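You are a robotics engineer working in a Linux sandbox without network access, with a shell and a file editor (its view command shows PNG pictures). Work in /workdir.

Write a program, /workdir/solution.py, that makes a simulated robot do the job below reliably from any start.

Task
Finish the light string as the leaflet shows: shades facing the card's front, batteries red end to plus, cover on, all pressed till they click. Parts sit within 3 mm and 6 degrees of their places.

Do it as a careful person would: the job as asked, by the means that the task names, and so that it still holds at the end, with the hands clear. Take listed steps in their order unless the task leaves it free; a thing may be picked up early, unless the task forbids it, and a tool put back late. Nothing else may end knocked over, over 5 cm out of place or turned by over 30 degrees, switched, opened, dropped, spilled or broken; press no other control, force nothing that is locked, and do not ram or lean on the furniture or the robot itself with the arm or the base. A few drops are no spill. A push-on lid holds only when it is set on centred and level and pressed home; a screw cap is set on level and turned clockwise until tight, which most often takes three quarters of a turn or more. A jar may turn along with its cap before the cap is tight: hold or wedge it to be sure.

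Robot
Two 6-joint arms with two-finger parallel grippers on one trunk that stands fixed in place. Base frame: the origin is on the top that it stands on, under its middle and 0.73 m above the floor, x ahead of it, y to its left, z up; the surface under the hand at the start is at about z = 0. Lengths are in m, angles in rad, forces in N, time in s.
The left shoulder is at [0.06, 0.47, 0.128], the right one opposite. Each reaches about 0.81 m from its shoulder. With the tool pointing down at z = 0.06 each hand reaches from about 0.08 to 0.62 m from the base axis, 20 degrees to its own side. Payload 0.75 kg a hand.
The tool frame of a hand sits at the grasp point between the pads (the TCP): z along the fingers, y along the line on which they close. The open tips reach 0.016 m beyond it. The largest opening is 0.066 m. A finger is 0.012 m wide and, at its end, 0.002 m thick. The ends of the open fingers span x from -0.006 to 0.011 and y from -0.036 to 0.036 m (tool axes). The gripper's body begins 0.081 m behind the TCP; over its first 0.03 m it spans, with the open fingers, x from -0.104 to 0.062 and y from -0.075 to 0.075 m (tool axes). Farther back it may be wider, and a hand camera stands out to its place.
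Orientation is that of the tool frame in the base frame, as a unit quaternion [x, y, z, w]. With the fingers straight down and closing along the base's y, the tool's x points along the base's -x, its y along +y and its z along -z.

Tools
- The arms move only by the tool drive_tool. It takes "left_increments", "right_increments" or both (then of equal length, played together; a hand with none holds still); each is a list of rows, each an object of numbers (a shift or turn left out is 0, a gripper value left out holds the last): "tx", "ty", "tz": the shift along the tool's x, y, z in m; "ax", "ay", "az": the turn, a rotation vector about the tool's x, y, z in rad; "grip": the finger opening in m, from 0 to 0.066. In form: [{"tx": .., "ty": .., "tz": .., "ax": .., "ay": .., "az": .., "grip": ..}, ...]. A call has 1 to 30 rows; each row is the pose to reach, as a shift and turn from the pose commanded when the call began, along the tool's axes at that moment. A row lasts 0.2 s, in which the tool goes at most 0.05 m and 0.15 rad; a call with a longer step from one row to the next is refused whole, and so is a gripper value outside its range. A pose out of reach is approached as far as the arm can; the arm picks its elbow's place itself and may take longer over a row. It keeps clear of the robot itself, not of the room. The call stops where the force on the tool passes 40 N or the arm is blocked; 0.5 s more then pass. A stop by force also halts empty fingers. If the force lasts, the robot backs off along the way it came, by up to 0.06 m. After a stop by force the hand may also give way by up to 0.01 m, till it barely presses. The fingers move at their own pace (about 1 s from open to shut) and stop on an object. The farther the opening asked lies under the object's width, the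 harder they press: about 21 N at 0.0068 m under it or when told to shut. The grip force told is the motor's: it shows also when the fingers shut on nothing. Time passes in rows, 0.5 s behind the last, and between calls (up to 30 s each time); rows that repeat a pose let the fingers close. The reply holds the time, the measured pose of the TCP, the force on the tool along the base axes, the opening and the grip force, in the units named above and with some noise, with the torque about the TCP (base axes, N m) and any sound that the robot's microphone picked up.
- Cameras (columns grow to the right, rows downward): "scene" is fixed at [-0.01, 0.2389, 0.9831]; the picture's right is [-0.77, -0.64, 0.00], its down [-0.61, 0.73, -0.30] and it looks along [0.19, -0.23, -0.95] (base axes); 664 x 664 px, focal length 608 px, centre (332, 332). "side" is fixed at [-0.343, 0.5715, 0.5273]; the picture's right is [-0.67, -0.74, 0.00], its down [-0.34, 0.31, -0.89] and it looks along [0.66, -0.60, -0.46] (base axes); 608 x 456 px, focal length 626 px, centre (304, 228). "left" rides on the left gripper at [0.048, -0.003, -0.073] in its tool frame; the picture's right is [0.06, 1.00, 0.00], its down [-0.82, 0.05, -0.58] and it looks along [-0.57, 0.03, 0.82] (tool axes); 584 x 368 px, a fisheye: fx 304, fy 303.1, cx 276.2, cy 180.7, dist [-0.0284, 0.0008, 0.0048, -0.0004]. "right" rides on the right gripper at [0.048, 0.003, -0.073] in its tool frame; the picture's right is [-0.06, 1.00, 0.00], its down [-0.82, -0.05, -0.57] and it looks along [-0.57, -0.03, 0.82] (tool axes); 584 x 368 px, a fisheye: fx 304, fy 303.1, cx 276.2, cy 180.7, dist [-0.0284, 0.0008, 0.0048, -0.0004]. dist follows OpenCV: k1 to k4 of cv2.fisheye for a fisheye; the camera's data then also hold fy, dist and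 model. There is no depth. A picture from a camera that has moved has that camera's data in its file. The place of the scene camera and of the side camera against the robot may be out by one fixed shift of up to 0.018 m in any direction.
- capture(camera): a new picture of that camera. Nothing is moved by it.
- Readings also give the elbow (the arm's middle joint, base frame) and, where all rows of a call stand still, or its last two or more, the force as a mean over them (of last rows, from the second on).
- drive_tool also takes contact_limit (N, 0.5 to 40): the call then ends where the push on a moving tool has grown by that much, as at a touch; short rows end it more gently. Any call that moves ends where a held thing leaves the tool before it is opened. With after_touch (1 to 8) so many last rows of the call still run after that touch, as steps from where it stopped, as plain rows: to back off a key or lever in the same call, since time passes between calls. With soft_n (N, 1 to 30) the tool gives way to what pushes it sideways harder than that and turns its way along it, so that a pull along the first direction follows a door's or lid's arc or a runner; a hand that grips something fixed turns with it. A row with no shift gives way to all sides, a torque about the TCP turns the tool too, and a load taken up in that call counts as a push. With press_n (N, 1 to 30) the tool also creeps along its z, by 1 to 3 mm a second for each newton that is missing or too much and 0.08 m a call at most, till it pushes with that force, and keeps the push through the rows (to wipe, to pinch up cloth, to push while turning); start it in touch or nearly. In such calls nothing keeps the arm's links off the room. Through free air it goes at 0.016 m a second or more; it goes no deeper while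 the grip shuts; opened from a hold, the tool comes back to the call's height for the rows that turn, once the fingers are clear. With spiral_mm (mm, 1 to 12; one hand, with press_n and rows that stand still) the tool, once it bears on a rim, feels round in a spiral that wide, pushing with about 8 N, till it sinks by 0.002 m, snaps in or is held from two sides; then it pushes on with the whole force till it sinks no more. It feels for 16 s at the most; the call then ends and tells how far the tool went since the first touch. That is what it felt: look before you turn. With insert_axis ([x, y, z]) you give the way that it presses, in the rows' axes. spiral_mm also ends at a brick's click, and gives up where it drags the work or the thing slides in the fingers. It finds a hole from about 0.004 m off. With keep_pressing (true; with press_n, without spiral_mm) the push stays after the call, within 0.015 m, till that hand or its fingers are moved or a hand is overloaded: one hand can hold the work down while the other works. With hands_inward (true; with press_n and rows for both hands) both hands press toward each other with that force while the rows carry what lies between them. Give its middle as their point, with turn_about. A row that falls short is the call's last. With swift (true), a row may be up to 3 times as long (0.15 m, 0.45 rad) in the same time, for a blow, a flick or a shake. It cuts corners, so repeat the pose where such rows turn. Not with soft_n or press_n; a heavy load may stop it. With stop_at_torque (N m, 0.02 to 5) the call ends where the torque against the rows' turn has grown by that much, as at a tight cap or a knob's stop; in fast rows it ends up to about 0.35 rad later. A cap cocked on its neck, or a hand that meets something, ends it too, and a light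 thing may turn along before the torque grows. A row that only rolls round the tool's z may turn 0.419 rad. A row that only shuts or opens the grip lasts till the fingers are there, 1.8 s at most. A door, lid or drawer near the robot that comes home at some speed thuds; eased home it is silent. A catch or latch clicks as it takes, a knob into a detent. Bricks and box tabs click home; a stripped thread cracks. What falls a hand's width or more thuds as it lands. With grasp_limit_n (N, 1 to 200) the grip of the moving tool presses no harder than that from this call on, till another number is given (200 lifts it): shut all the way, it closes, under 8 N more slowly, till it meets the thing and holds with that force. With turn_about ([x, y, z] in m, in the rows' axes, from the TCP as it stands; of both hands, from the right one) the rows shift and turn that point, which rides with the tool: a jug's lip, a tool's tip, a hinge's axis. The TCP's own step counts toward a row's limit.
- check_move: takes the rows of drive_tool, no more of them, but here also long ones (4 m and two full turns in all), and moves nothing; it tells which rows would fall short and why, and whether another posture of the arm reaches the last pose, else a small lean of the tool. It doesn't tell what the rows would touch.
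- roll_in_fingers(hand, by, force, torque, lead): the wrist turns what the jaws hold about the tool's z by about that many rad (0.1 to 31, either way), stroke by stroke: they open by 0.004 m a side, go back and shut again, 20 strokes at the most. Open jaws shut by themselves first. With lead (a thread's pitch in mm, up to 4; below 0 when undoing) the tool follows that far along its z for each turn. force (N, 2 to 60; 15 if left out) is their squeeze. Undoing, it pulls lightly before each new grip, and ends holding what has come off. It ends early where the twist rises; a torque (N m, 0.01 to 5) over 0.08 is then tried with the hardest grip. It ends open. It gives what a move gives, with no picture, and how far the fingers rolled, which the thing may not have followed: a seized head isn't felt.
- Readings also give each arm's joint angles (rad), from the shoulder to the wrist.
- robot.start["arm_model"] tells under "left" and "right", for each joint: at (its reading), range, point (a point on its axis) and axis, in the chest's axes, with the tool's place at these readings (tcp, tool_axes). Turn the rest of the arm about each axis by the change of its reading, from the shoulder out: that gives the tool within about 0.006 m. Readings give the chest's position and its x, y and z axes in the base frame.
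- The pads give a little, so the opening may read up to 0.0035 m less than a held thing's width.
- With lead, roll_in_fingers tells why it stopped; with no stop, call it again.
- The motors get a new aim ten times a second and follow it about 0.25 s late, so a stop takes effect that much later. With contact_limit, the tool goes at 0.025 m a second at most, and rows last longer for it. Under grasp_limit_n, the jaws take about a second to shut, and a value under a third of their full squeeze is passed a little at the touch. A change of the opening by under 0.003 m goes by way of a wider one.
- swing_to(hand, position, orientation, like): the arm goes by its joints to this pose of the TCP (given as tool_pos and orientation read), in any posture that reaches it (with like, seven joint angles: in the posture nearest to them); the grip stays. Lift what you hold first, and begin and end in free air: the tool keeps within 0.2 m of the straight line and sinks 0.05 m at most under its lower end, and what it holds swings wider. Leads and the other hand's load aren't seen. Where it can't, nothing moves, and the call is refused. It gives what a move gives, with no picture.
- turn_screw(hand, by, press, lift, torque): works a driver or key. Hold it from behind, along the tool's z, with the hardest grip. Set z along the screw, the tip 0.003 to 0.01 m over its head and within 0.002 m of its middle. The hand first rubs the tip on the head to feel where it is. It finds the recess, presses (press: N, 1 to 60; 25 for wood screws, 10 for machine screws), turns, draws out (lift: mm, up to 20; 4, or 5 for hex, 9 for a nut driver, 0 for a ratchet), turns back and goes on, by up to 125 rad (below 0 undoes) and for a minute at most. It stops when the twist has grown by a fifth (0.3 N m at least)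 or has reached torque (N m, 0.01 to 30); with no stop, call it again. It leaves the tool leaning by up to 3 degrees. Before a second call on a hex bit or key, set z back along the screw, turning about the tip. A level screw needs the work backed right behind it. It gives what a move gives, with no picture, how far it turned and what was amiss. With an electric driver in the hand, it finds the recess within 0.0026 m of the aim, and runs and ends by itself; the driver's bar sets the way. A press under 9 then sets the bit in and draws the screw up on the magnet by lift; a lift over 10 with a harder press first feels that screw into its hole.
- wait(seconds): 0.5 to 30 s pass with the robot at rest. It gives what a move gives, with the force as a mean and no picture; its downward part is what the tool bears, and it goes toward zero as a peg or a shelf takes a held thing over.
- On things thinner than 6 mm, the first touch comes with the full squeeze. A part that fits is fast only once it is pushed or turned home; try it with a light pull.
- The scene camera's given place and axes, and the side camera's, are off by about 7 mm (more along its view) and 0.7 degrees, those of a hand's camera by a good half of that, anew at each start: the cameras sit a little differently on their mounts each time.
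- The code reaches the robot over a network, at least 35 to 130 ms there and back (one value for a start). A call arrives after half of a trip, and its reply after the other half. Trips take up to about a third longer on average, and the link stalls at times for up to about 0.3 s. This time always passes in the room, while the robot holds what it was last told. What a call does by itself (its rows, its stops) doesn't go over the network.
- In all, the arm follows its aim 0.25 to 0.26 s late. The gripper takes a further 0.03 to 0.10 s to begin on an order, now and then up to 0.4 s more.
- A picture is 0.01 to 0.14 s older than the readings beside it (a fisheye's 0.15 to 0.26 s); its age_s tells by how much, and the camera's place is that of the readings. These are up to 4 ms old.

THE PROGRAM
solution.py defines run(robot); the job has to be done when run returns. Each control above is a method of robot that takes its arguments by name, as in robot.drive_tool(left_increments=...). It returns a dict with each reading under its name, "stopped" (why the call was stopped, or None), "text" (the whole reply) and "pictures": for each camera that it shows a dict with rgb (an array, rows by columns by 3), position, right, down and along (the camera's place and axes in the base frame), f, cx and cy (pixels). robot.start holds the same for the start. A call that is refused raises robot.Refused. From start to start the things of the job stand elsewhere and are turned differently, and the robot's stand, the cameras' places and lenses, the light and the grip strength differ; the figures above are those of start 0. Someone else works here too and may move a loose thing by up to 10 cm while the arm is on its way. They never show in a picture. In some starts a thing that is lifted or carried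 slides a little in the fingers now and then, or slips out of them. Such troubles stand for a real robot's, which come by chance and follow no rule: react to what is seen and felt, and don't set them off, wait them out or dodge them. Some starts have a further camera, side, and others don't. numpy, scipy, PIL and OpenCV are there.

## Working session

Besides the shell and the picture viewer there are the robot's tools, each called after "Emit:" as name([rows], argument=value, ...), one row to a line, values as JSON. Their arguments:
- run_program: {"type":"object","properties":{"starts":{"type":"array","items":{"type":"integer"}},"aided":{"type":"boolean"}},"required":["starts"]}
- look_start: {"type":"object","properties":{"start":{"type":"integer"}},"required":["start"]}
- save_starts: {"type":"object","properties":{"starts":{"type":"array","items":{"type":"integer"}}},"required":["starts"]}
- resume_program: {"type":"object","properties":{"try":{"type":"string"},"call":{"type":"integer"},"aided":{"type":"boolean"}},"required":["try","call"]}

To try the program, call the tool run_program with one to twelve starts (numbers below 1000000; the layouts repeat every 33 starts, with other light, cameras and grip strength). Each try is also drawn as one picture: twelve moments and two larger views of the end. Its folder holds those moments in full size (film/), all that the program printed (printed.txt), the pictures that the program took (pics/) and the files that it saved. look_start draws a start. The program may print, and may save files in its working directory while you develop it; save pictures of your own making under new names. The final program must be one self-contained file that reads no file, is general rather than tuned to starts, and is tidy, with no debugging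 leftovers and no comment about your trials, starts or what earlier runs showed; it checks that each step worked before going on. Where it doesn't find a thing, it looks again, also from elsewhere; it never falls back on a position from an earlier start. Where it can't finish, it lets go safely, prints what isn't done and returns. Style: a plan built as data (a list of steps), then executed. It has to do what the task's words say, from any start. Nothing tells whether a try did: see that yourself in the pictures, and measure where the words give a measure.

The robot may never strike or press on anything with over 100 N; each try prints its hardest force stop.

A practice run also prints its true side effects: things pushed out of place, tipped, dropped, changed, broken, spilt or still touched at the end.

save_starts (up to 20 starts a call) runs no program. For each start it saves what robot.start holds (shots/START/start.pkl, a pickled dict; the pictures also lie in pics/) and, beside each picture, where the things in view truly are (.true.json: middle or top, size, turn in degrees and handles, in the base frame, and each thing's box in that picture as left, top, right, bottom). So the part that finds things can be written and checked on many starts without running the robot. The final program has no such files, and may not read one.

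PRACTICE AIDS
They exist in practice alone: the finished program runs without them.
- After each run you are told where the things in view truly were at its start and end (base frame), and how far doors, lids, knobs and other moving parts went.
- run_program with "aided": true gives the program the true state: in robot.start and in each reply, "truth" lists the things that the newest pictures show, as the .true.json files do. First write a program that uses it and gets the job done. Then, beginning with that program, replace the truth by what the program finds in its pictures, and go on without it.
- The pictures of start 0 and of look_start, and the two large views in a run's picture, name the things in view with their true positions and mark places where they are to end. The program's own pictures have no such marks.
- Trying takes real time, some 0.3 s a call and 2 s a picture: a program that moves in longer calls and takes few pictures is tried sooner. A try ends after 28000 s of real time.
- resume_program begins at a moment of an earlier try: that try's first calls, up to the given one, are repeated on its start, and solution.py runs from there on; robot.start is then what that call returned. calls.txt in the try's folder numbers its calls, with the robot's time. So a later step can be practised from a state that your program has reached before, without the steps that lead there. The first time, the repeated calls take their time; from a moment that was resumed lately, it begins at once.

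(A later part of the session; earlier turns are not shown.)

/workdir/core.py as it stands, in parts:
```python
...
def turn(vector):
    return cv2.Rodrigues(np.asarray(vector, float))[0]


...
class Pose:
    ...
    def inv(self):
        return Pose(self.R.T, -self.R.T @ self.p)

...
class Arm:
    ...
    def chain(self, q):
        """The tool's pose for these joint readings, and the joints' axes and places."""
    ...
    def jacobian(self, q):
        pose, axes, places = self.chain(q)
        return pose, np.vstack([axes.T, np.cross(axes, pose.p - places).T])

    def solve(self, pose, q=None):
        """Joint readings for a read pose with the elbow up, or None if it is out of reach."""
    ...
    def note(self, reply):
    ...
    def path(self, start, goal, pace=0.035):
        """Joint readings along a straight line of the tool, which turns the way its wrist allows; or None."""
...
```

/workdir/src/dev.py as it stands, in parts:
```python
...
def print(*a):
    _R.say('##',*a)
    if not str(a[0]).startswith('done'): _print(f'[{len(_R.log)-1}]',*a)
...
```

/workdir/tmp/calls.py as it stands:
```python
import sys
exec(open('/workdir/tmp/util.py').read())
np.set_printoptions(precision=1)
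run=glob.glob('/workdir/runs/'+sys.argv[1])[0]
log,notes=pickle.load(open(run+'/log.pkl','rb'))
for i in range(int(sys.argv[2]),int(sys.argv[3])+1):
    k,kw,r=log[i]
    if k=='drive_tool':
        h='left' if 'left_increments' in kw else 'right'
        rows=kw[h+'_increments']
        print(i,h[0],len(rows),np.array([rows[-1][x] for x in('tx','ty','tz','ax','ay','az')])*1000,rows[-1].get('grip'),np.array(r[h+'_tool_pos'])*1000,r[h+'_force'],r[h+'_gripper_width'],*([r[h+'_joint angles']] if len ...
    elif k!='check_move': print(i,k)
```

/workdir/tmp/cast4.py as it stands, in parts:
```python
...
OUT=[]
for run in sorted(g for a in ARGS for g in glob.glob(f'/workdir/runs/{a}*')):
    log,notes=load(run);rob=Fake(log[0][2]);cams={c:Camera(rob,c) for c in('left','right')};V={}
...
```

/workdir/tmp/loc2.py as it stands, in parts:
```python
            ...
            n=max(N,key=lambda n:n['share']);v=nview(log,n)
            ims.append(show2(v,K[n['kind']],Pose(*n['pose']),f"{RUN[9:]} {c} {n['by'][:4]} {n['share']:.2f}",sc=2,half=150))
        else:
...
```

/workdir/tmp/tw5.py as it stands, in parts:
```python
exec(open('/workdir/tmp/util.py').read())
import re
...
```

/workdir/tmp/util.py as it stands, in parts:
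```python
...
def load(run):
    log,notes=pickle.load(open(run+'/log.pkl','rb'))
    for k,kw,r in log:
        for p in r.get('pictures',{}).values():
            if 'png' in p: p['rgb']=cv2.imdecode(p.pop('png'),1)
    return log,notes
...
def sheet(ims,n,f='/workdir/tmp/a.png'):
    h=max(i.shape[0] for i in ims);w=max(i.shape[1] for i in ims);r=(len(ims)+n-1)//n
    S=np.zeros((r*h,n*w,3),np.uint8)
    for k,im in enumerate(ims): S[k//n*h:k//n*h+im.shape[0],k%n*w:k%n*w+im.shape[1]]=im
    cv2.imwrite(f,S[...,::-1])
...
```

```bash
cd /workdir && python3 tmp/calls.py 029_start2028 168 192 j; python3 tmp/calls.py 029_start2028 205 214 j
```

```text
168 l 3 [-1.6  1.1 -0.  -5.7 -8.1  5.4] None [253.7 151.5  77.8] [0.0, 0.1, -1.6] 0.0317 [1.054, 0.148, 0.0, 1.904, -0.063, 1.073, 1.016]
169 l 3 [ -0.4   0.8  -0.   -3.9  -1.9 -16.2] None [254.  151.8  78.5] [-1.6, 0.3, -1.9] 0.0317 [1.054, 0.148, 0.0, 1.901, -0.066, 1.079, 1.028]
170 capture
171 l 3 [-0.9  0.7 11.4 -6.3 28.5 -2.8] None [255.1 150.4  73. ] [-1.5, 3.2, 0.8] 0.0317 [1.045, 0.162, 0.0, 1.901, -0.047, 1.065, 1.018]
172 l 3 [  1.2   2.1  -0.  -10.7   5.9   6.4] None [254.4 152.8  72.3] [-1.6, 2.7, -0.2] 0.0317 [1.045, 0.166, 0.0, 1.901, -0.051, 1.079, 1.014]
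173 l 3 [ 1.2 -3.1 -7.6 25.  -6.7  0.8] None [253.9 151.8  73.3] [0.8, -1.3, -2.5] 0.0317 [1.045, 0.162, 0.0, 1.901, -0.044, 1.075, 1.014]
174 l 3 [-0.7  1.1 -0.  -5.4 -3.6  6.6] None [253.9 151.6  73.5] [1.4, -0.1, -2.4] 0.0317 [1.045, 0.162, 0.0, 1.899, -0.044, 1.075, 1.011]
175 l 3 [-0.2  0.4 -0.  -1.8 -1.1  1. ] None [254.1 152.3  73.8] [-0.2, 1.3, -3.0] 0.0317 [1.045, 0.162, 0.0, 1.899, -0.047, 1.08, 1.009]
176 l 3 [ -0.1  -0.7   8.3 -10.7   7.4   0.7] None [254.6 150.7  72.1] [-0.8, 1.6, 1.2] 0.0317 [1.045, 0.166, 0.0, 1.899, -0.047, 1.07, 1.005]
177 l 3 [ 0.5  0.9  2.  -4.4  2.1  0.6] None [255.6 148.9  71.9] [-0.9, 1.4, 0.6] 0.0317 [1.045, 0.168, 0.0, 1.899, -0.047, 1.061, 1.005]
178 l 3 [ 1.1  1.7  2.  -8.6  5.4  0.4] None [254.9 150.3  70.3] [-0.5, -0.3, 0.9] 0.0317 [1.045, 0.171, 0.0, 1.899, -0.047, 1.065, 1.005]
179 l 3 [ 0.  -0.   2.  -0.1 -0.2  0.4] None [255.2 149.5  68.6] [0.3, -0.2, 2.4] 0.0317 [1.045, 0.176, 0.0, 1.899, -0.047, 1.061, 1.005]
180 l 3 [-0.   0.   2.  -0.2 -0.4  0.6] None [255.1 150.1  66.7] [0.0, -0.3, 1.5] 0.0317 [1.045, 0.176, 0.0, 1.904, -0.047, 1.054, 1.005]
181 l 3 [ 0.1 -0.1  2.   0.2  0.2  0.1] None [255.1 149.7  65.1] [-0.4, -0.1, 1.8] 0.0317 [1.045, 0.182, 0.0, 1.904, -0.047, 1.051, 1.005]
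182 l 3 [ 0.  -0.   2.  -0.1 -0.2  0.4] None [255.6 149.4  62.2] [1.2, -0.5, 1.9] 0.0317 [1.045, 0.187, 0.0, 1.908, -0.047, 1.042, 1.005]
183 l 3 [ 0.2 -0.1  2.   0.5  0.8 -0.3] None [255.3 149.7  61.2] [0.2, -1.7, 1.7] 0.0317 [1.045, 0.187, 0.0, 1.911, -0.047, 1.035, 1.005]
184 l 3 [ 0.2 -0.1  2.   0.4  0.5 -0.1] None [255.4 149.1  58.7] [0.2, -1.1, 1.9] 0.0317 [1.045, 0.192, 0.0, 1.913, -0.047, 1.028, 1.005]
185 l 3 [ 0.1 -0.1  2.   0.1  0.2  0.2] None [255.4 149.3  57.4] [-0.6, -1.2, 6.4] 0.0317 [1.045, 0.194, 0.0, 1.916, -0.047, 1.025, 1.005]
186 l 3 [ -4.9  -7.9  -9.3  32.4 -16.6  -1.9] None [256.1 148.6  58.6] [-2.8, 5.4, -1.8] 0.0317 [1.044, 0.194, 0.0, 1.911, -0.047, 1.028, 1.005]
187 l 3 [ -3.   -2.9 -15.   14.9 -11.6  -3.7] None [258.4 148.4  66.1] [-1.1, 3.4, -3.4] 0.0317 [1.04, 0.185, 0.0, 1.895, -0.047, 1.051, 1.005]
188 l 3 [  4.5   5.7  -8.3 -13.1   3.   -3.3] None [256.2 150.   78.5] [1.2, 0.3, -3.0] 0.0317 [1.045, 0.155, 0.0, 1.892, -0.051, 1.079, 1.012]
189 l 3 [  1.3   2.1  -0.  -10.5   6.7   0. ] None [254.8 151.9  79.4] [1.1, -0.7, -2.6] 0.0317 [1.045, 0.154, 0.0, 1.89, -0.051, 1.093, 1.012]
190 capture
191 l 3 [  0.3  -0.3   9.8 -18.7  -0.7  10.8] None [256.3 150.3  75.5] [-0.6, 3.0, 0.0] 0.0317 [1.051, 0.164, 0.0, 1.89, -0.063, 1.08, 1.014]
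192 l 3 [ 1.3  0.8 -8.1 10.1 -1.1  4.9] None [254.6 150.8  79. ] [2.0, -3.4, -2.4] 0.0317 [1.051, 0.155, 0.0, 1.89, -0.058, 1.089, 1.009]
205 l 3 [ 0.  -0.1  2.   0.1  0.1  0.2] None [255.4 151.3  63.3] [0.5, -1.3, 2.1] 0.0317 [1.049, 0.192, 0.0, 1.897, -0.059, 1.066, 1.011]
206 l 3 [ 0.  -0.1  2.   0.1  0.1  0.2] None [255.1 151.4  62.1] [-0.3, -0.4, 4.9] 0.0317 [1.049, 0.192, 0.0, 1.901, -0.059, 1.061, 1.011]
207 l 3 [ -3.6  -5.  -10.9  21.  -13.   -0.6] None [256.5 150.6  63.9] [-0.8, 0.9, -2.4] 0.0317 [1.049, 0.192, 0.0, 1.894, -0.061, 1.068, 1.011]
208 l 3 [ -3.3  -2.5 -15.6  11.2 -12.9  -0.1] None [257.8 149.1  76.2] [0.3, 0.3, -3.6] 0.0317 [1.049, 0.178, 0.0, 1.869, -0.063, 1.103, 1.011]
209 l 3 [ 0.8  5.9 -4.2  3.2 -0.6 -3.8] None [257.6 148.9  84. ] [1.3, -3.8, -0.2] 0.0317 [1.049, 0.152, 0.0, 1.874, -0.063, 1.1, 1.011]
210 l 3 [  2.7   3.4  11.  -35.1  25.1   0.4] None [256.3 152.1  78.8] [-0.7, 0.0, 1.4] 0.0317 [1.047, 0.162, 0.0, 1.88, -0.061, 1.108, 1.005]
211 l 3 [-1.8 -0.3 -0.   1.4 -8.8  3.3] None [257.4 153.   77.4] [0.5, -0.7, 1.1] 0.0317 [1.045, 0.166, 0.0, 1.88, -0.068, 1.108, 1.005]
212 l 3 [  1.4  -2.6  -8.9  26.1  -6.8 -10.2] None [256.9 151.8  78.5] [1.0, -1.6, -0.9] 0.0317 [1.045, 0.164, 0.0, 1.88, -0.061, 1.103, 1.005]
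213 capture
214 l 3 [-4.8 -2.4  7.3 -2.6 17.4  5.7] None [260.2 150.3  77.1] [-2.7, 2.9, -0.3] 0.0317 [1.031, 0.175, 0.0, 1.869, -0.042, 1.103, 0.983]
```

```bash
cd /workdir && cat > tmp/two.py <<'E'
import sys
exec(open('/workdir/tmp/util.py').read())
ims=[]
for a in sys.argv[1:]:
    RUN,calls=a.split(':');log,notes=load(glob.glob('/workdir/runs/'+RUN)[0])
    for c in map(int,calls.split(',')):
        im=list(log[c][2]['pictures'].values())[0]['rgb'].copy();cv2.putText(im,f'{RUN[9:]} {c}',(4,16),0,.5,(255,255,0),1);ims.append(im)
sheet(ims,2)
E
rm -f tmp/a.png; python3 tmp/two.py 029_start2028:170,190,213,241
```

```text
(no output)
```

View /workdir/tmp/a.png

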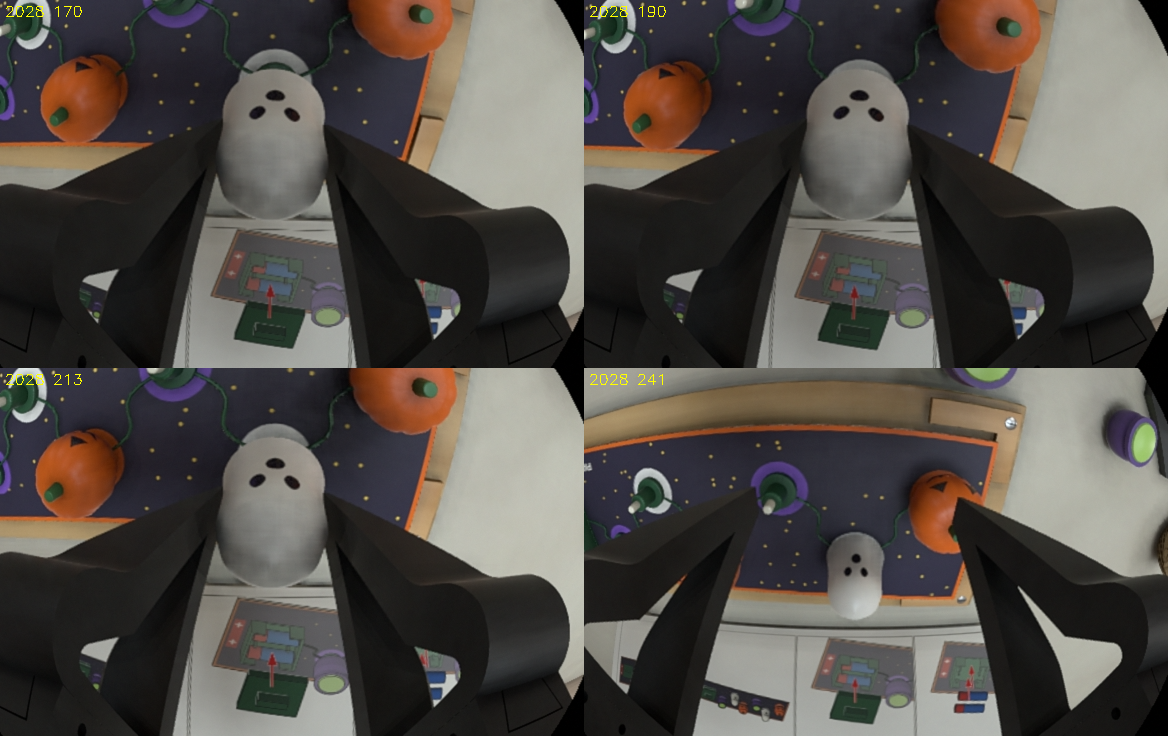

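```bash
cd /workdir && awk '{n=substr($1,2)+0; if(n>=0&&n<=420)print}' runs/029_start2029/trace.txt | grep -E "card|lower|INSPECT|let go|heard|##" | cut -c1-200 | sed -n 20,80p; python3 tmp/calls.py 029_start2029 268 280 j
```

```text
[87]   lower False left 0.1 miss [-0.1 -1.5 -0.1] z [26.6 23.  22.5] Fz [0.6 0.7 2. ]
[94]    card 117 [-0.9  0.8 -0.3 -0.5  0.7 -0. ]
[104]   lower False left -0.7 miss [0.1 0.6 0.7] z [45.2 42.  38.9 36.5 33.5 30.  27.7 23.8 21.9] Fz [2.1 1.6 1.  1.4 1.8 2.4 1.9 1.5 6.2]
[107]   let go [139.9 -20.   -0.8] yaw -1.2
[114]    card 162 [-3.5  3.3  0.6  0.6  0.1  2. ]
[126]   lower False left 1.3 miss [ 1.1 -0.4 -1.3] z [23.9 22.8] Fz [1.4 2.8]
[132]    card 263 [-0.  -1.9 -0.6 -0.7 -0.1  0. ]
[141]    card 213 [ 0.7  1.7 -0.6  0.2  0.3  0. ]
[162]     ['heard: snap']
[162]   lower True left 0.1 miss [-0.7 -0.  -0.1] z [55.6 53.3 51.9 49.3 47.4 45.3 43.2 41.4 40.7] Fz [1.5 1.3 1.1 0.7 0.6 1.  1.4 2.4 1.4 1.6 1.5 1.9 2.2 3.4 4.1 6.4]
[165]   let go [312.2  41.4  16.1] yaw -0.8
[168]    card 284 [-1.4  0.8 -0.  -0.1  0.5  0.3]
[168] INSPECT [  0.    0.  -14.   -1.   -0.2   0.8]
[168] ## done: fit a pumpkin on bulb 4
[171]    card 85 [ 0.1  3.4 -0.3  0.4  0.6  0.7]
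[175]    card 63 [-6.4  1.4  2.   0.3  0.5 -1.1]
[187]   lower False left -0.6 miss [ 0.9 -0.1  0.6] z [33.1 31.1 29.7 26. ] Fz [2.  2.  1.9 1.2]
[193]    card 189 [ 0.5 -4.1 -0.6 -0.8 -0.3 -0. ]
[196]    card 149 [-0.3 -0.7 -0.  -0.1 -0.   0.1]
[217]     ['heard: snap']
[217]   lower True left 1.2 miss [-0.3 -0.2 -1.2] z [57.8 56.2 53.2 51.  49.5 47.9 45.4 43.8 42.2] Fz [2.6 0.6 0.8 1.4 0.9 1.4 1.8 1.8 1.8 1.8 1.5 1.1 2.4 6. ]
[220]   let go [312.  133.5  17.2] yaw 0.1
[223]    card 226 [ 0.2  1.5 -0.4 -0.4  0.  -0.1]
[223] INSPECT [ 0.   0.   1.1 -1.5 -0.1  0.5]
[223] ## done: fit a ghost on bulb 2
[228]    card 52 [ 0.1  0.9  0.2 -0.4 -0.8  0.8]
[232]    card 65 [-0.7 -1.1 -0.1 -0.1  0.7 -0.6]
[239]   lower False left 1.0 miss [-0.  -0.4 -1. ] z [32.2 29.2 27.5] Fz [2.2 1.7 2.2]
[245]    card 195 [-1.2  2.8 -2.2 -0.2  1.   0.7]
[249]    card 223 [ 0.5 -0.6 -0.  -0.2 -0.2  0. ]
[274]     ['heard: snap']
[274]   lower True left 1.8 miss [-0.8 -0.3 -1.8] z [58.7 57.6 54.3 52.6 49.7 48.2 46.8 46.5 45.3] Fz [-0.2  0.8  1.1  2.1  0.5  0.   1.5  0.9  1.   1.3  1.4  1.6  1.9  2.6  2.5  1.8  2.2  7.2]
[277]   let go [267.8  -3.   21.1] yaw -0.2
[280]    card 163 [14.7  1.4 -1.7 -0.3 -2.8 -2.9]
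[280] INSPECT [  0.    0.  -10.5  -2.3   0.6   1.8]
[280] ## done: fit a ghost on bulb 5
[285]    card 0 [0. 0. 0. 0. 0. 0.]
[289]    card 28 [ 8.2 -1.  -6.4  1.2 -0.3  1.7]
[299]    card 43 [ 5.5 -0.1 -6.5  0.6 -0.6  0.2]
[303]    card 166 [17.8 -2.2  5.4 -1.8 -1.7  3.8]
[311]   lower False left 1.1 miss [ 0.3  0.1 -1.1] z [25.6 24.3 21.9] Fz [2.9 1.6 1.6]
[317]    card 108 [12.6  1.1 -1.3 -0.3 -3.1 -1.9]
[320]    card 146 [ 6.  -1.9  0.2  0.1 -0.9 -0.8]
[343]     ['heard: snap']
[343]   lower True left 0.0 miss [-0.1  0.7 -0. ] z [54.2 52.4 50.2 48.  46.1 43.7 42.5 41.3 40. ] Fz [0.8 0.7 0.6 2.1 2.  1.7 2.1 1.4 2.8 1.7 2.2 1.9 1.4 1.4 2.7 8.2]
[346]   let go [267.6  86.8  16.7] yaw 0.5
[349]    card 134 [-2.  23.1 -0.7  4.3  1.7  1.6]
[349] INSPECT [ 0.   0.   0.  -0.6 -0.2 -0.2]
[349] ## done: fit a cauldron on bulb 3
[352]    card 53 [-0.5 12.8  5.2  2.2 -0.6  1.9]
[356]    card 70 [-1.1 20.6 -3.6  2.1  0.4  1.5]
[368]   lower False left -0.2 miss [-1.1  0.7  0.2] z [26.2 24.3 21.6] Fz [0.7 2.2 1.9]
[374]    card 135 [ 3.8 16.9 -3.8  3.3 -0.4 -2.4]
[379]    card 64 [-1.3 10.8  0.4  1.2 -0.2 -0.3]
[402]     ['heard: snap']
[402]   lower True left 0.2 miss [-0.9 -0.2 -0.2] z [55.  54.1 53.5 50.4 48.4 46.2 44.1 42.8 42.1] Fz [0.4 0.6 1.1 2.  1.1 1.2 1.9 0.1 0.6 1.3 0.6 1.7 1.  1.2 3.5 8.9]
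[405]   let go [312.4 -50.8  17.4] yaw -0.6
[408]    card 224 [-4.  25.7  6.   3.3  0.4  3.5]
[408] INSPECT [ 0.   0.   0.  -0.4 -0.5  0.4]
[408] ## done: fit a cauldron on bulb 6
[413]    card 68 [-4.5  6.1  6.4 -0.5  0.4  0.1]
268 r 3 [-0.1 -0.   2.   0.3 -0.   0.3] None [253.3  14.5  54.3] [0.6, -0.1, 1.6] 0.0315 [1.173, 0.674, 0.0, 1.136, 0.049, 1.351, 1.159]
269 r 3 [-0.1  0.   2.   0.  -0.1  0.3] None [253.3  14.4  52.6] [0.1, 0.2, 1.9] 0.0315 [1.173, 0.675, 0.0, 1.14, 0.049, 1.344, 1.157]
270 r 3 [-0.1  0.   2.   0.  -0.1  0.3] None [253.3  14.1  49.7] [-1.3, 0.9, 2.6] 0.0315 [1.173, 0.677, 0.0, 1.147, 0.049, 1.335, 1.157]
271 r 3 [-0.1  0.   2.   0.  -0.1  0.3] None [253.5  14.3  48.2] [0.3, 0.6, 2.5] 0.0315 [1.173, 0.679, 0.0, 1.148, 0.049, 1.332, 1.157]
272 r 3 [-0.1  0.   2.   0.  -0.1  0.3] None [253.7  14.6  46.8] [0.3, 0.7, 1.8] 0.0315 [1.173, 0.681, 0.0, 1.15, 0.049, 1.328, 1.157]
273 r 3 [-0.1  0.   2.   0.  -0.1  0.3] None [253.8  14.5  46.5] [-1.0, -0.3, 2.2] 0.0315 [1.173, 0.682, 0.0, 1.15, 0.049, 1.326, 1.155]
274 r 3 [-0.1  0.   2.   0.  -0.1  0.3] None [253.8  14.7  45.3] [0.4, 2.0, 7.2] 0.0315 [1.173, 0.682, 0.0, 1.154, 0.049, 1.321, 1.155]
275 r 3 [ -1.2   7.4 -16.  -31.5 -13.1  -3.6] None [253.6  15.8  48.6] [-0.2, 0.6, 0.1] 0.0315 [1.173, 0.681, 0.0, 1.143, 0.051, 1.332, 1.155]
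276 r 3 [0. 0. 0. 0. 0. 0.] 0.0455 [255.1  16.2  49. ] [-1.1, -3.0, -1.3] 0.0456 [1.173, 0.681, 0.0, 1.141, 0.045, 1.328, 1.155]
277 r 5 [  4.2   3.1 -65.7 -21.2  -4.2  -9.7] None [255.1  20.3 108.1] [1.5, 0.6, -2.0] 0.0456 [1.175, 0.649, 0.0, 1.002, 0.049, 1.492, 1.161]
279 r 5 [76.5 -9.3 15.9  8.9 10.1 42. ] 0.066 [178.5  11.5  97.8] [1.3, 8.2, 0.2] 0.0661 [1.311, 0.524, 0.0, 1.253, 0.049, 1.365, 1.321]
280 capture
```

```bash
cd /workdir
cat > tmp/lags.py <<'E'
import sys,os
exec(open('/workdir/tmp/util.py').read())
# extracts aim and reading joints for every drive call -> tmp/lags/RUN.pkl
os.makedirs('/workdir/tmp/lags',exist_ok=True)
class A(Arm):
    def __init__(s,st,name):
        s.name=name;s.model=st["arm_model"][name];s.chest=np.array(st["chest position"]);s.shoulder=s.chest+s.model["point"][1];s.sense=s.model["axis"][0][2];s.clicks=0;s.note(st);s.aim=s.q.copy()
for run in sorted(sum((glob.glob(f'/workdir/runs/{r}_start*') for r in sys.argv[1:]),[])):
    f='/workdir/tmp/lags/'+os.path.basename(run)+'.pkl'
    if os.path.exists(f) or not os.path.exists(run+'/log.pkl'): continue
    log,notes=pickle.load(open(run+'/log.pkl','rb'))
    arms={n:A(log[0][2],n) for n in('left','right')};out=[]
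    for i,(k,kw,r) in enumerate(log):
        if k!='drive_tool':continue
        h='left' if 'left_increments' in kw else 'right';a=arms[h];row=kw[h+'_increments'][-1]
        before,aim0=a.q.copy(),a.aim.copy()
        pose=a.chain(a.aim)[0]@Pose(turn([row[x] for x in('ax','ay','az')]),np.array([row[x] for x in('tx','ty','tz')]))
        a.note(r)
        aim=a.solve(pose,a.q)
        a.aim=a.q.copy() if r['stopped'] or 'out of reach' in r['text'] or aim is None else aim
        J=a.jacobian(a.q)[1]
        out.append(dict(i=i,h=h,n=len(kw[h+'_increments']),q0=before,q=a.q.copy(),aim0=aim0,aim=a.aim.copy(),F=a.force,p=a.read.p,R=a.read.R,w=a.width,grip=row.get('grip'),J=J,snap='snap' in r['text'],reach=np.linalg.norm((a.read.p-a.shoulder)[:2])))
    pickle.dump(out,open(f,'wb'))
E
time python3 tmp/lags.py 025 027 028 029; ls tmp/lags | wc -l; cat src/c_card.py | head -40
```

```text
48
# ---------------------------------------------------------------- the card

CARD_TOP = 0.012
CARD_FIELD = np.array([0.057, 0.187])  # half sizes of the dark field inside the orange border
RING_RADIUS = 0.017
BULBS = np.array([[-0.022 * (-1) ** k, 0.160 - 0.046 * k, 0.0] for k in range(6)])  # x runs from the front back
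BOX = np.array([0.0, -0.1385, 0.0])
PRINT_COLOURS = (is_orange, is_white, is_purple, is_red)


def card_edges():
    """Points on the rims of the rings, the border and the plus label: normals toward the dark field, colour numbers."""
    round_ = flat(np.arange(48) * np.pi / 24)
    parts = [(bulb + RING_RADIUS * round_, round_, k % 3) for k, bulb in enumerate(BULBS)]
    for middle, half, sense, colour in ((0.0, CARD_FIELD, -1, 0), (-0.178, (0.0242, 0.006), 1, 3)):
        points, outward = rectangle(half, 0.003)
        parts.append((points + [0, middle, 0], sense * outward, colour))
    points, outward = (np.vstack([part[i] for part in parts]) for i in (0, 1))
    return points, np.cross(UP, outward), outward, np.concatenate([[k] * len(p) for p, _, k in parts])


CARD_EDGES = card_edges()


def match_card(view, card, span, yaws, scales=(1.0,), cell=0.003):
    """The card near a guess, from a match of its colours seen from above. Returns its pose and its apparent scale."""
    points, colour, seen = view.from_above(card.p, 0.21 + span, cell)
    dark = is_navy(colour)
    layers = np.dstack([test(colour) & seen & ~dark for test in PRINT_COLOURS[:3]] + [dark & seen]).astype(np.float32)
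    margin = round(span / cell)
    square = points[margin:-margin, margin:-margin] - card.p
    best = (0.0, card, 1.0)
    for yaw in card.yaw + np.asarray(yaws):
        for scale in scales:
            x = square @ turn(UP * yaw) / scale
            inner = (abs(x[..., :2]) < CARD_FIELD).all(-1)
            rim = (abs(x[..., :2]) < CARD_FIELD + 0.012).all(-1) & ~inner
            pattern = inner[..., None] * [-0.3, -0.3, -0.3, 0.1] + rim[..., None] * [0, 0, 0, -0.5]
            for k, bulb in enumerate(BULBS):
                d = np.linalg.norm(x - bulb, axis=-1)
real	0m45.491s
user	0m44.745s
sys	0m0.574s
```

```bash
cd /workdir && cat > tmp/lag1.py <<'E'
import sys,os
exec(open('/workdir/tmp/util.py').read())
np.set_printoptions(precision=1)
rows=[]
for f in sorted(glob.glob('/workdir/tmp/lags/02[79]*.pkl')):
    D=pickle.load(open(f,'rb'))
    for h in('left','right'):
        d=[x for x in D if x['h']==h and x['F'][2]<4]
        res=[];sds=[];bi=[]
        for j in range(6):
            e=[x for x in d if abs(x['q'][j]-x['q0'][j])>0.004]
            y=np.array([x['aim'][j]-x['q'][j] for x in e]);s=np.array([np.sign(x['q'][j]-x['q0'][j]) for x in e])
            reach=np.array([x['reach'] for x in e]);g=np.array([x['J'][5,j] for x in e])
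            X=np.c_[s,np.ones(len(e)),g-g.mean()]
            if j==1:X=np.c_[X,s*(reach-.4)]
            c=np.linalg.lstsq(X,y,rcond=None)[0];r=y-X@c;k=abs(r)<3*np.median(abs(r))*1.5+1e-4
            c=np.linalg.lstsq(X[k],y[k],rcond=None)[0];res.append(c[0]);sds.append((y-X@c)[k].std());bi.append(c[1])
        print(f[-17:-4],h[0],'play',np.array(res)*1e3,'sd',np.array(sds)*1e3,'bias',np.array(bi)*1e3)
E
python3 tmp/lag1.py
```

```text
027_start2012 l play [ 2.4 10.   4.3 -0.4  0.4  1.6] sd [5.3 3.8 6.4 7.9 4.5 5.9] bias [ 0.4 -3.9  2.6  1.1  0.1  1.3]
027_start2012 r play [ 1.5  9.6  5.5 -0.2  0.8  1.4] sd [3.7 4.4 7.5 9.7 5.4 7.9] bias [ 0.3 -3.3 -2.2  3.1  6.5  1. ]
027_start2013 l play [ 3.1 10.1  6.5  0.6  0.9  3.6] sd [3.6 4.4 5.9 4.9 5.1 4.6] bias [ 0.6 -3.4 -2.5  7.5  1.  -1.1]
027_start2013 r play [3.1 9.  6.3 0.7 0.6 2.1] sd [4.3 3.7 6.1 5.8 4.5 6.4] bias [ 0.4  1.1 -3.3 -0.4  2.6  3.5]
027_start2014 l play [2.4 9.3 6.1 1.7 0.2 1.8] sd [4.3 3.9 4.9 7.1 5.  5.9] bias [ 1.2 -7.2 -2.7  9.   2.  -2.2]
027_start2014 r play [ 1.6  9.6  6.7 -0.6  1.3  2.4] sd [5.2 3.5 5.8 7.8 4.3 6.8] bias [ 1.7  2.  -6.   0.4  5.8  2.8]
027_start2015 l play [1.5 9.6 6.8 1.7 1.4 0.4] sd [6.1 3.  6.2 9.5 4.2 7.5] bias [ 0.5 -2.7 -3.1 -0.7  4.3 -0.9]
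027_start2015 r play [0.7 9.3 6.1 0.9 1.7 2.1] sd [5.4 4.8 6.6 7.6 5.6 7.2] bias [ 1.9  1.8 -5.3 -0.3  4.7  3.6]
027_start2016 l play [ 2.1 10.   4.7  2.5  2.3  2.3] sd [5.  3.6 7.7 7.7 4.  6. ] bias [-0.8 -1.7 -2.7  2.2  5.3 -1.5]
027_start2016 r play [ 4.1  9.1  5.  -0.   0.8  2.4] sd [3.4 3.8 5.1 3.1 4.7 5. ] bias [ -2.7 -11.5  -2.4  18.4   2.  -10.1]
027_start2017 l play [ 3.3 10.2  5.6  1.5  0.7  2.7] sd [2.3 2.6 5.6 3.1 4.7 4.8] bias [-1.3 -9.4 -4.6 14.9  0.  -3.8]
027_start2017 r play [ 0.5 10.   8.8  0.   1.   1.3] sd [5.6 3.4 4.3 7.7 4.1 8.1] bias [ 1.9  4.5 -9.8 -2.9  7.   4.4]
027_start2018 l play [2.2 9.3 5.5 2.8 1.6 3.2] sd [5.8 3.5 6.7 6.  3.8 6.2] bias [ 0.2 -2.4 -1.8  3.1  1.6 -1.9]
027_start2018 r play [2.9 8.8 7.  0.1 0.6 2.1] sd [4.4 5.2 6.4 7.5 5.4 5.4] bias [-0.8 -4.8 -1.7  1.6  3.3 -1.9]
027_start2019 l play [ 1.9 10.   7.5 -0.3  1.1  2.3] sd [3.3 4.1 4.1 7.2 4.  5.6] bias [-0.4 -4.2 -7.2 15.5  5.7 -6.4]
027_start2019 r play [1.5 9.2 7.1 0.5 1.4 2.5] sd [4.  3.7 4.4 8.  4.3 6.8] bias [-1.4  4.1 -8.2  2.7  5.9  0.5]
027_start2020 l play [3.4 9.3 5.9 0.7 1.9 3.4] sd [ 4.1  4.3  7.8 10.6  5.1  7.8] bias [-0.6 -2.7 -0.9 -0.5  3.3 -1.3]
027_start2020 r play [3.2 9.9 8.4 0.9 1.7 2.2] sd [5.5 4.2 4.6 8.9 5.2 6.6] bias [ 5.  -4.2 -3.  -1.8  4.4  4.9]
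027_start2021 l play [4.1 9.7 4.3 1.1 1.5 0.1] sd [4.5 3.7 7.4 6.3 5.1 6.3] bias [ 1.3  0.6 -5.2  6.9  2.5  0.8]
027_start2021 r play [-2.2  8.1  6.5  6.4  1.9  3.2] sd [7.4 5.6 9.6 6.8 4.7 5.5] bias [ 4.4  4.8 -9.  -4.9  4.1  3.4]
027_start2022 l play [ 1.8 10.5  8.8  0.9  1.1  0.8] sd [4.6 2.7 4.4 6.9 4.5 5.5] bias [ 0.7 -4.5 -2.7  7.4  0.3 -3.4]
027_start2022 r play [2.7 9.4 6.  0.2 0.6 1.8] sd [4.6 4.6 6.3 9.3 5.3 8.4] bias [ 0.7 -1.1  1.2 -0.  -0.1 -0.5]
027_start2023 l play [1.5 9.  4.7 3.  1.3 1.5] sd [3.7 4.3 8.9 7.4 3.8 4.7] bias [-0.4 -3.8 -0.2  5.1  1.7 -4.5]
027_start2023 r play [ 3.4 10.3  8.3  0.7  1.5  1.6] sd [4.6 3.6 6.6 6.6 5.3 5.8] bias [ 0.5 -0.2 -2.4  0.5  1.9  0.3]
029_start2028 l play [ 3.4 10.5  7.4  0.9  1.2  1.5] sd [3.9 4.9 6.2 4.  5.  6.2] bias [ 0.5 -8.8 -2.  16.3  0.  -5.7]
029_start2028 r play [2.4 9.5 6.7 0.8 0.9 1.3] sd [4.8 3.8 6.4 7.6 4.7 8.1] bias [ 0.3  4.2 -9.7 -3.7  6.4  3.2]
029_start2029 l play [ 4.2 10.3  5.6  1.7  1.   2.7] sd [5.  4.2 5.6 7.  6.2 6.8] bias [-0.3 -8.8 -1.2 12.7  3.2 -3.9]
029_start2029 r play [0.4 9.5 4.  0.7 1.  1.7] sd [ 6.2  4.8  6.7 10.1  5.1  9.2] bias [ 4.2  3.1 -7.2 -4.9  6.7  8.1]
029_start2035 l play [ 2.2 10.6  5.3  0.5  1.5  2.6] sd [2.7 2.6 4.5 6.3 4.3 5.2] bias [ 0.2 -3.4 -1.1  2.4 -2.1 -0.7]
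029_start2035 r play [ 1.6  9.   6.7  0.1  1.7 -1.5] sd [ 4.2  4.2  4.5  9.2  5.  10.3] bias [ 0.3  4.3 -7.2 -3.2  3.4  3.2]
029_start2036 l play [ 3.7 10.1  6.5  1.3  0.8  3.6] sd [2.7 2.7 8.5 6.  5.7 4.2] bias [ 0.  -6.7  6.9  3.4 -5.8 -4.2]
029_start2036 r play [1.4 9.9 7.2 0.5 1.  2.5] sd [4.3 4.  4.7 9.1 4.  8.9] bias [ 1.8  1.2 -3.5 -5.5  1.   4.4]
029_start2037 l play [2.7 9.4 4.7 2.1 0.7 2.6] sd [4.1 3.1 5.4 6.8 4.6 4.6] bias [ 1.5 -1.4 -0.4  2.9  2.   2.2]
029_start2037 r play [ 2.6  9.6  8.2 -0.7  1.1  2. ] sd [4.9 2.8 3.8 8.6 4.8 7.2] bias [ 1.3  2.  -4.8 -0.3  3.5 -0.8]
029_start2038 l play [1.9 9.1 6.2 1.  0.8 2.1] sd [4.8 4.  6.7 4.6 4.4 6.1] bias [-0.4 -6.9 -5.9 15.3  6.5 -6.4]
029_start2038 r play [3.8 9.2 5.8 0.6 0.8 3. ] sd [3.6 3.9 7.3 4.  4.8 5.8] bias [ -0.2 -10.   -6.1  17.1   2.8  -5.2]
029_start2039 l play [1.9 9.7 5.7 0.8 1.2 2.1] sd [4.5 3.1 6.4 7.8 5.1 7.6] bias [-0.2 -4.2 -1.5 -1.1  3.8 -2.6]
029_start2039 r play [2.2 9.6 6.6 1.  0.8 2.7] sd [3.1 2.8 5.  8.1 4.6 6.1] bias [ 0.1 -1.1 -3.3  1.   0.8 -1.3]
029_start2040 l play [ 3.4  9.5  6.1 -1.3  0.9  2.3] sd [4.3 2.9 3.6 7.2 3.9 5.6] bias [ 4.2 -3.5 -2.7  0.9 -0.2  4.9]
029_start2040 r play [1.3 9.5 8.1 0.1 1.4 1.3] sd [4.5 4.  3.3 8.3 4.  8.3] bias [ 2.   0.1 -4.4 -3.4  3.8  5.7]
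029_start2041 l play [ 1.3 10.   5.8  1.8  0.3  1.3] sd [3.9 3.8 5.  6.7 3.8 7.1] bias [ 1.  -3.2 -0.1  2.2  1.   0. ]
029_start2041 r play [3.5 9.8 7.9 0.2 1.1 1.9] sd [4.4 3.5 5.5 3.4 4.1 5.6] bias [  5.5 -11.6 -15.3  -3.2   8.5   7.3]
029_start2042 l play [ 0.3  9.1  4.2 -0.7  2.8  1.2] sd [6.6 3.8 6.9 9.1 4.6 6.1] bias [ 1.8  0.7 -6.1  3.6  5.4 -0.4]
029_start2042 r play [ 2.4  8.9 11.3 -1.   0.9  1.2] sd [2.8 5.5 4.7 5.6 5.8 5.4] bias [ -1.    2.2 -12.   -9.8  12.2   2.1]
029_start2043 l play [3.6 8.9 6.  0.6 1.5 3.1] sd [2.7 3.8 6.4 6.3 5.1 5.7] bias [-0.6 -4.7  2.4  1.5 -1.3 -0.1]
029_start2043 r play [ 1.8  9.6  6.2 -0.2  0.8  1.7] sd [5.7 3.3 5.1 9.  4.5 7.2] bias [ 1.2  2.2 -7.4  0.9  6.6  3.2]
029_start2044 l play [3.2 9.5 7.3 0.6 1.5 3.3] sd [3.6 3.  5.3 6.5 5.  5.4] bias [-1.  -9.6 -4.3 11.9  2.7 -4. ]
029_start2044 r play [2.8 9.8 6.3 0.7 1.3 2. ] sd [2.6 4.1 4.1 3.5 3.5 5.9] bias [ -0.8 -11.1  -6.5  19.4   0.8  -8.7]
```

```bash
cd /workdir && cat > tmp/lag2.py <<'E'
import sys,os
exec(open('/workdir/tmp/util.py').read())
np.set_printoptions(precision=1)
def sk(p):return np.array([[0,-p[2],p[1]],[p[2],0,-p[0]],[-p[1],p[0],0]])
def feats(x):
    J=x['J'];Ji=np.linalg.inv(J);B=np.eye(6);B[3:,:3]=-sk(x['p']-[.35,0,.2])
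    G=Ji@B
    s=np.sign(x['q']-x['q0'])
    g=J[5]
    X=np.c_[G,np.diag(s),np.eye(6)[:,1]*s[1]*(x['reach']-.4),np.diag(g)[:,1:3],np.eye(6)[:,1:3]]
    return X
for f in sorted(glob.glob('/workdir/tmp/lags/029*.pkl')):
    D=pickle.load(open(f,'rb'))
    for h in('left','right'):
        d=[x for x in D if x['h']==h and x['F'][2]<4]
        X=np.vstack([feats(x) for x in d]);y=np.concatenate([x['aim']-x['q'] for x in d]);m=np.concatenate([abs(x['q']-x['q0'])>.004 for x in d]);j=np.tile(np.arange(6),len(d))
        k=m.copy()
        for _ in range(3):
            c=np.linalg.lstsq(X[k],y[k],rcond=None)[0];r=y-X@c;k=m&(abs(r)<.009)
        print(f[-17:-4],h[0],'G',c[:6]*1e3,'play',c[6:13]*1e3,'sag',c[13:]*1e3,'sd',np.array([r[k&(j==i)].std() for i in range(6)])*1e3,'%.2f'%(k.sum()/m.sum()))
E
python3 tmp/lag2.py
```

```text
029_start2028 l G [ 4.7 18.   0.5 -1.5  0.9 -6.8] play [ 3.2  9.8  6.7  0.8  0.6  1.9 33.8] sag [73.6 26.2 12.  -3.2] sd [3.6 3.5 3.6 2.5 3.9 4.2] 0.92
029_start2028 r G [-25.   10.5   1.2   0.3   0.3 -12.3] play [ 3.   9.7  5.8  0.9  0.   2.4 28.5] sag [69.1 33.2 12.4 -3.2] sd [3.4 3.3 4.  2.7 3.7 3.8] 0.93
029_start2029 l G [ 9.2 19.9  0.5 -0.9  0.7 -8.1] play [ 5.  10.1  5.3  1.   1.2  3.7 17.7] sag [46.7 27.6  0.6 -0.5] sd [3.7 4.1 4.  2.3 4.3 4.8] 0.94
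029_start2029 r G [-24.7  15.   -1.4  -0.2   0.3 -12.8] play [ 2.7 10.2  4.3  1.2  0.8  3.2 39.1] sag [43.7 72.8  3.   8.6] sd [3.6 3.4 4.3 2.7 4.  3.6] 0.93
029_start2035 l G [11.1 10.5 -0.3 -0.5  0.5 -8.2] play [ 2.9 10.1  5.   0.4  1.1  2.9 28.6] sag [ 53.  104.6   6.5  18.4] sd [2.3 2.4 3.8 2.2 3.7 3.7] 0.97
029_start2035 r G [-20.9  14.4   0.7   0.8   0.8 -12.4] play [ 3.3  9.6  7.4  0.7  1.3  2.3 29.1] sag [50.5 -3.7  3.7 -9.1] sd [2.  2.2 2.9 2.7 3.8 4.2] 0.96
029_start2036 l G [12.1 12.1 -2.7 -1.7  1.3 -9.3] play [ 3.9  9.4  7.   0.8  0.9  4.6 28.6] sag [ 60.  -23.2   8.6 -15.7] sd [2.3 2.3 3.8 2.5 3.8 3.7] 0.96
029_start2036 r G [-21.6   2.4   0.    0.    0.1  -9.9] play [ 2.2 10.   7.9  0.9  0.8  3.1 39.6] sag [55.5 29.7  7.3 -0.7] sd [2.9 3.  2.9 3.3 3.5 3.8] 0.95
029_start2037 l G [14.7 12.1  1.3 -0.4  0.6 -9.2] play [ 4.2  9.6  5.7  0.9  0.6  3.9 27.3] sag [47.1 90.6  4.9 16.8] sd [3.  2.9 4.  2.5 3.9 3.3] 0.96
029_start2037 r G [-18.6  12.1   1.3  -0.1   0.3 -10.5] play [ 4.3  9.7  7.8  0.5  1.   3.1 25. ] sag [47.  11.1  4.1 -5.2] sd [3.2 2.5 3.7 2.9 4.1 4.1] 0.95
029_start2038 l G [ 3.8 19.3  0.4 -0.4 -0.8 -5.4] play [ 2.7  9.4  6.7  0.6 -0.1  3.1 23.5] sag [55.1 49.2  4.1  7.8] sd [3.2 3.4 3.7 2.6 3.7 3.9] 0.92
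029_start2038 r G [ 0.  20.1 -1.  -1.6 -0.4 -4. ] play [ 4.   9.7  6.7  0.3  0.5  3.3 25.4] sag [44.4 35.8  4.4 -2.3] sd [3.  2.9 4.3 2.4 3.9 3.9] 0.93
029_start2039 l G [ 19.6  15.    0.4   0.1   1.4 -11.2] play [ 4.7  9.8  6.3  1.   0.5  2.9 24.1] sag [58.2 39.   5.9 -0.1] sd [3.2 2.4 3.1 2.7 3.7 3.7] 0.93
029_start2039 r G [-17.   14.6   2.1  -0.6  -0.  -11.1] play [ 2.9  9.7  5.6  0.7  0.7  3.6 28.4] sag [56.5 95.5  7.  16.2] sd [2.6 3.2 3.9 2.8 3.8 4.1] 0.96
029_start2040 l G [14.7 10.   0.7 -0.8 -0.5 -9.3] play [ 4.9  9.8  5.9  0.3  0.9  2.9 18.4] sag [42.5 51.8  0.1  6.7] sd [2.8 2.5 3.5 2.5 3.3 4.2] 0.97
029_start2040 r G [-20.9  14.6  -1.6  -0.1  -0.  -11.7] play [ 2.9 10.2  7.7  0.9  1.2  2.8 24.2] sag [46.7  5.8  2.  -7.3] sd [2.1 2.3 2.7 2.5 3.3 3.8] 0.97
029_start2041 l G [ 17.9  13.5   0.   -0.3  -0.3 -11.4] play [ 3.2 10.3  6.   0.7  0.2  3.3 25.3] sag [54.4 27.4  1.1  2.3] sd [2.7 2.9 3.4 2.4 3.5 3.7] 0.95
029_start2041 r G [-1.5 -2.3  1.  -0.4  1.8  2.2] play [ 4.3 10.1  8.7  0.4  1.   1.6 33.8] sag [ 65.3 -24.9  10.7 -13.4] sd [3.2 3.2 3.7 2.7 4.1 3.8] 0.92
029_start2042 l G [ 16.   18.3  -0.3  -1.    0.7 -10.2] play [ 3.7  9.3  4.4  1.2  2.6  3.6 41.9] sag [ 81.  321.3  18.3  75.8] sd [3.1 3.2 4.  2.5 4.1 3.8] 0.94
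029_start2042 r G [-20.8  16.    3.7  -1.5  -1.3  -9.7] play [ 2.2 10.4  8.8  0.4  0.7  2.4 25.5] sag [ 61.5  -3.3  13.8 -16.9] sd [2.8 2.7 3.4 2.8 3.7 4. ] 0.95
029_start2043 l G [13.  10.7  1.6 -0.9  2.3 -8.3] play [ 3.8  9.   6.5  1.2  0.8  4.3 25. ] sag [64.9 30.1 14.6 -3.4] sd [2.7 2.9 3.5 2.6 3.3 4. ] 0.92
029_start2043 r G [-20.4  16.9  -2.2   0.3   0.1 -11.6] play [ 3.9  9.9  5.8  0.7  0.7  3.  26.2] sag [40.8 59.7  1.2  6.6] sd [3.  2.9 3.7 2.8 3.5 3.7] 0.97
029_start2044 l G [ 5.  15.4  0.5 -0.8  0.4 -5.5] play [ 4.2  9.4  8.5  0.8  1.6  4.5 27.1] sag [56.  62.   6.4  8.1] sd [3.1 2.7 3.6 2.2 4.1 3.8] 0.95
029_start2044 r G [-0.6 19.6  0.1 -1.2  0.2 -5.3] play [ 3.1 10.2  7.   0.8  1.1  2.2 31.8] sag [39.5 44.4 -1.4  1.9] sd [2.2 2.5 3.  2.5 3.3 4.2] 0.95
```

```bash
cd /workdir && cat > tmp/lag3.py <<'E'
import sys,os
exec(open('/workdir/tmp/util.py').read())
np.set_printoptions(precision=1)
R=[]
for f in sorted(glob.glob('/workdir/tmp/lags/*.pkl')):
    D=pickle.load(open(f,'rb'))
    for k,x in enumerate(D):
        if x['snap'] and x['w']>.02:
            y=D[k+1];z=D[k+2]
            d=(y['p']+y['R'][:,2]*.025)-(x['p']+x['R'][:,2]*.025)
            e=(z['p']+z['R'][:,2]*.025)-(y['p']+y['R'][:,2]*.025)
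            R.append((d[2]*1e3,np.linalg.norm(d[:2])*1e3,e[2]*1e3,np.linalg.norm(e[:2])*1e3,x['F'][2],y['F'][2],f[-17:-4],x['i'],x['w']))
A=np.array([r[:6] for r in R]);print(len(A));print(np.percentile(A,[5,25,50,75,90,97,100],axis=0))
for r in sorted(R,reverse=True)[:10]:print(np.array(r[:6]),r[6:])
E
python3 tmp/lag3.py
```

```text
286
[[-0.3  0.  -0.3  0.1  2.7 -2.6]
 [ 0.   0.1 -0.   0.3  5.1 -1.9]
 [ 0.1  0.2  0.1  0.6  6.8 -1.1]
 [ 0.2  0.4  0.2  1.1  8.   0. ]
 [ 0.6  0.7  0.4  1.6  9.2  1.4]
 [ 1.5  1.   1.3  2.2 10.1  3.1]
 [ 4.5  1.4  2.8  2.7 13.1  5.3]]
[ 4.5  0.5  0.4  2.7  3.7 -2.9] ('025_start2002', 146, 0.039)
[3.3 1.2 0.4 1.7 7.2 0.1] ('029_start2029', 274, 0.0315)
[ 2.7  0.6  0.   0.8  6.1 -2.3] ('027_start2015', 125, 0.0389)
[ 2.6  1.   0.2  0.2  6.  -2.6] ('028_start2025', 434, 0.0361)
[ 2.5  0.1 -0.3  1.4  9.2  1.5] ('029_start2042', 180, 0.0318)
[ 2.1  1.  -0.1  0.7  6.2  0.8] ('027_start2014', 416, 0.0364)
[ 1.8  0.6  0.3  1.3  2.2 -2. ] ('028_start2034', 252, 0.0313)
[ 1.8  0.3  0.8  1.8  7.4 -1.8] ('028_start2027', 132, 0.0386)
[ 1.6  0.8  1.1  1.   8.4 -3.5] ('027_start2023', 126, 0.0388)
[ 1.5  0.2  1.6  1.5  7.4 -2.7] ('027_start2019', 223, 0.0312)
```

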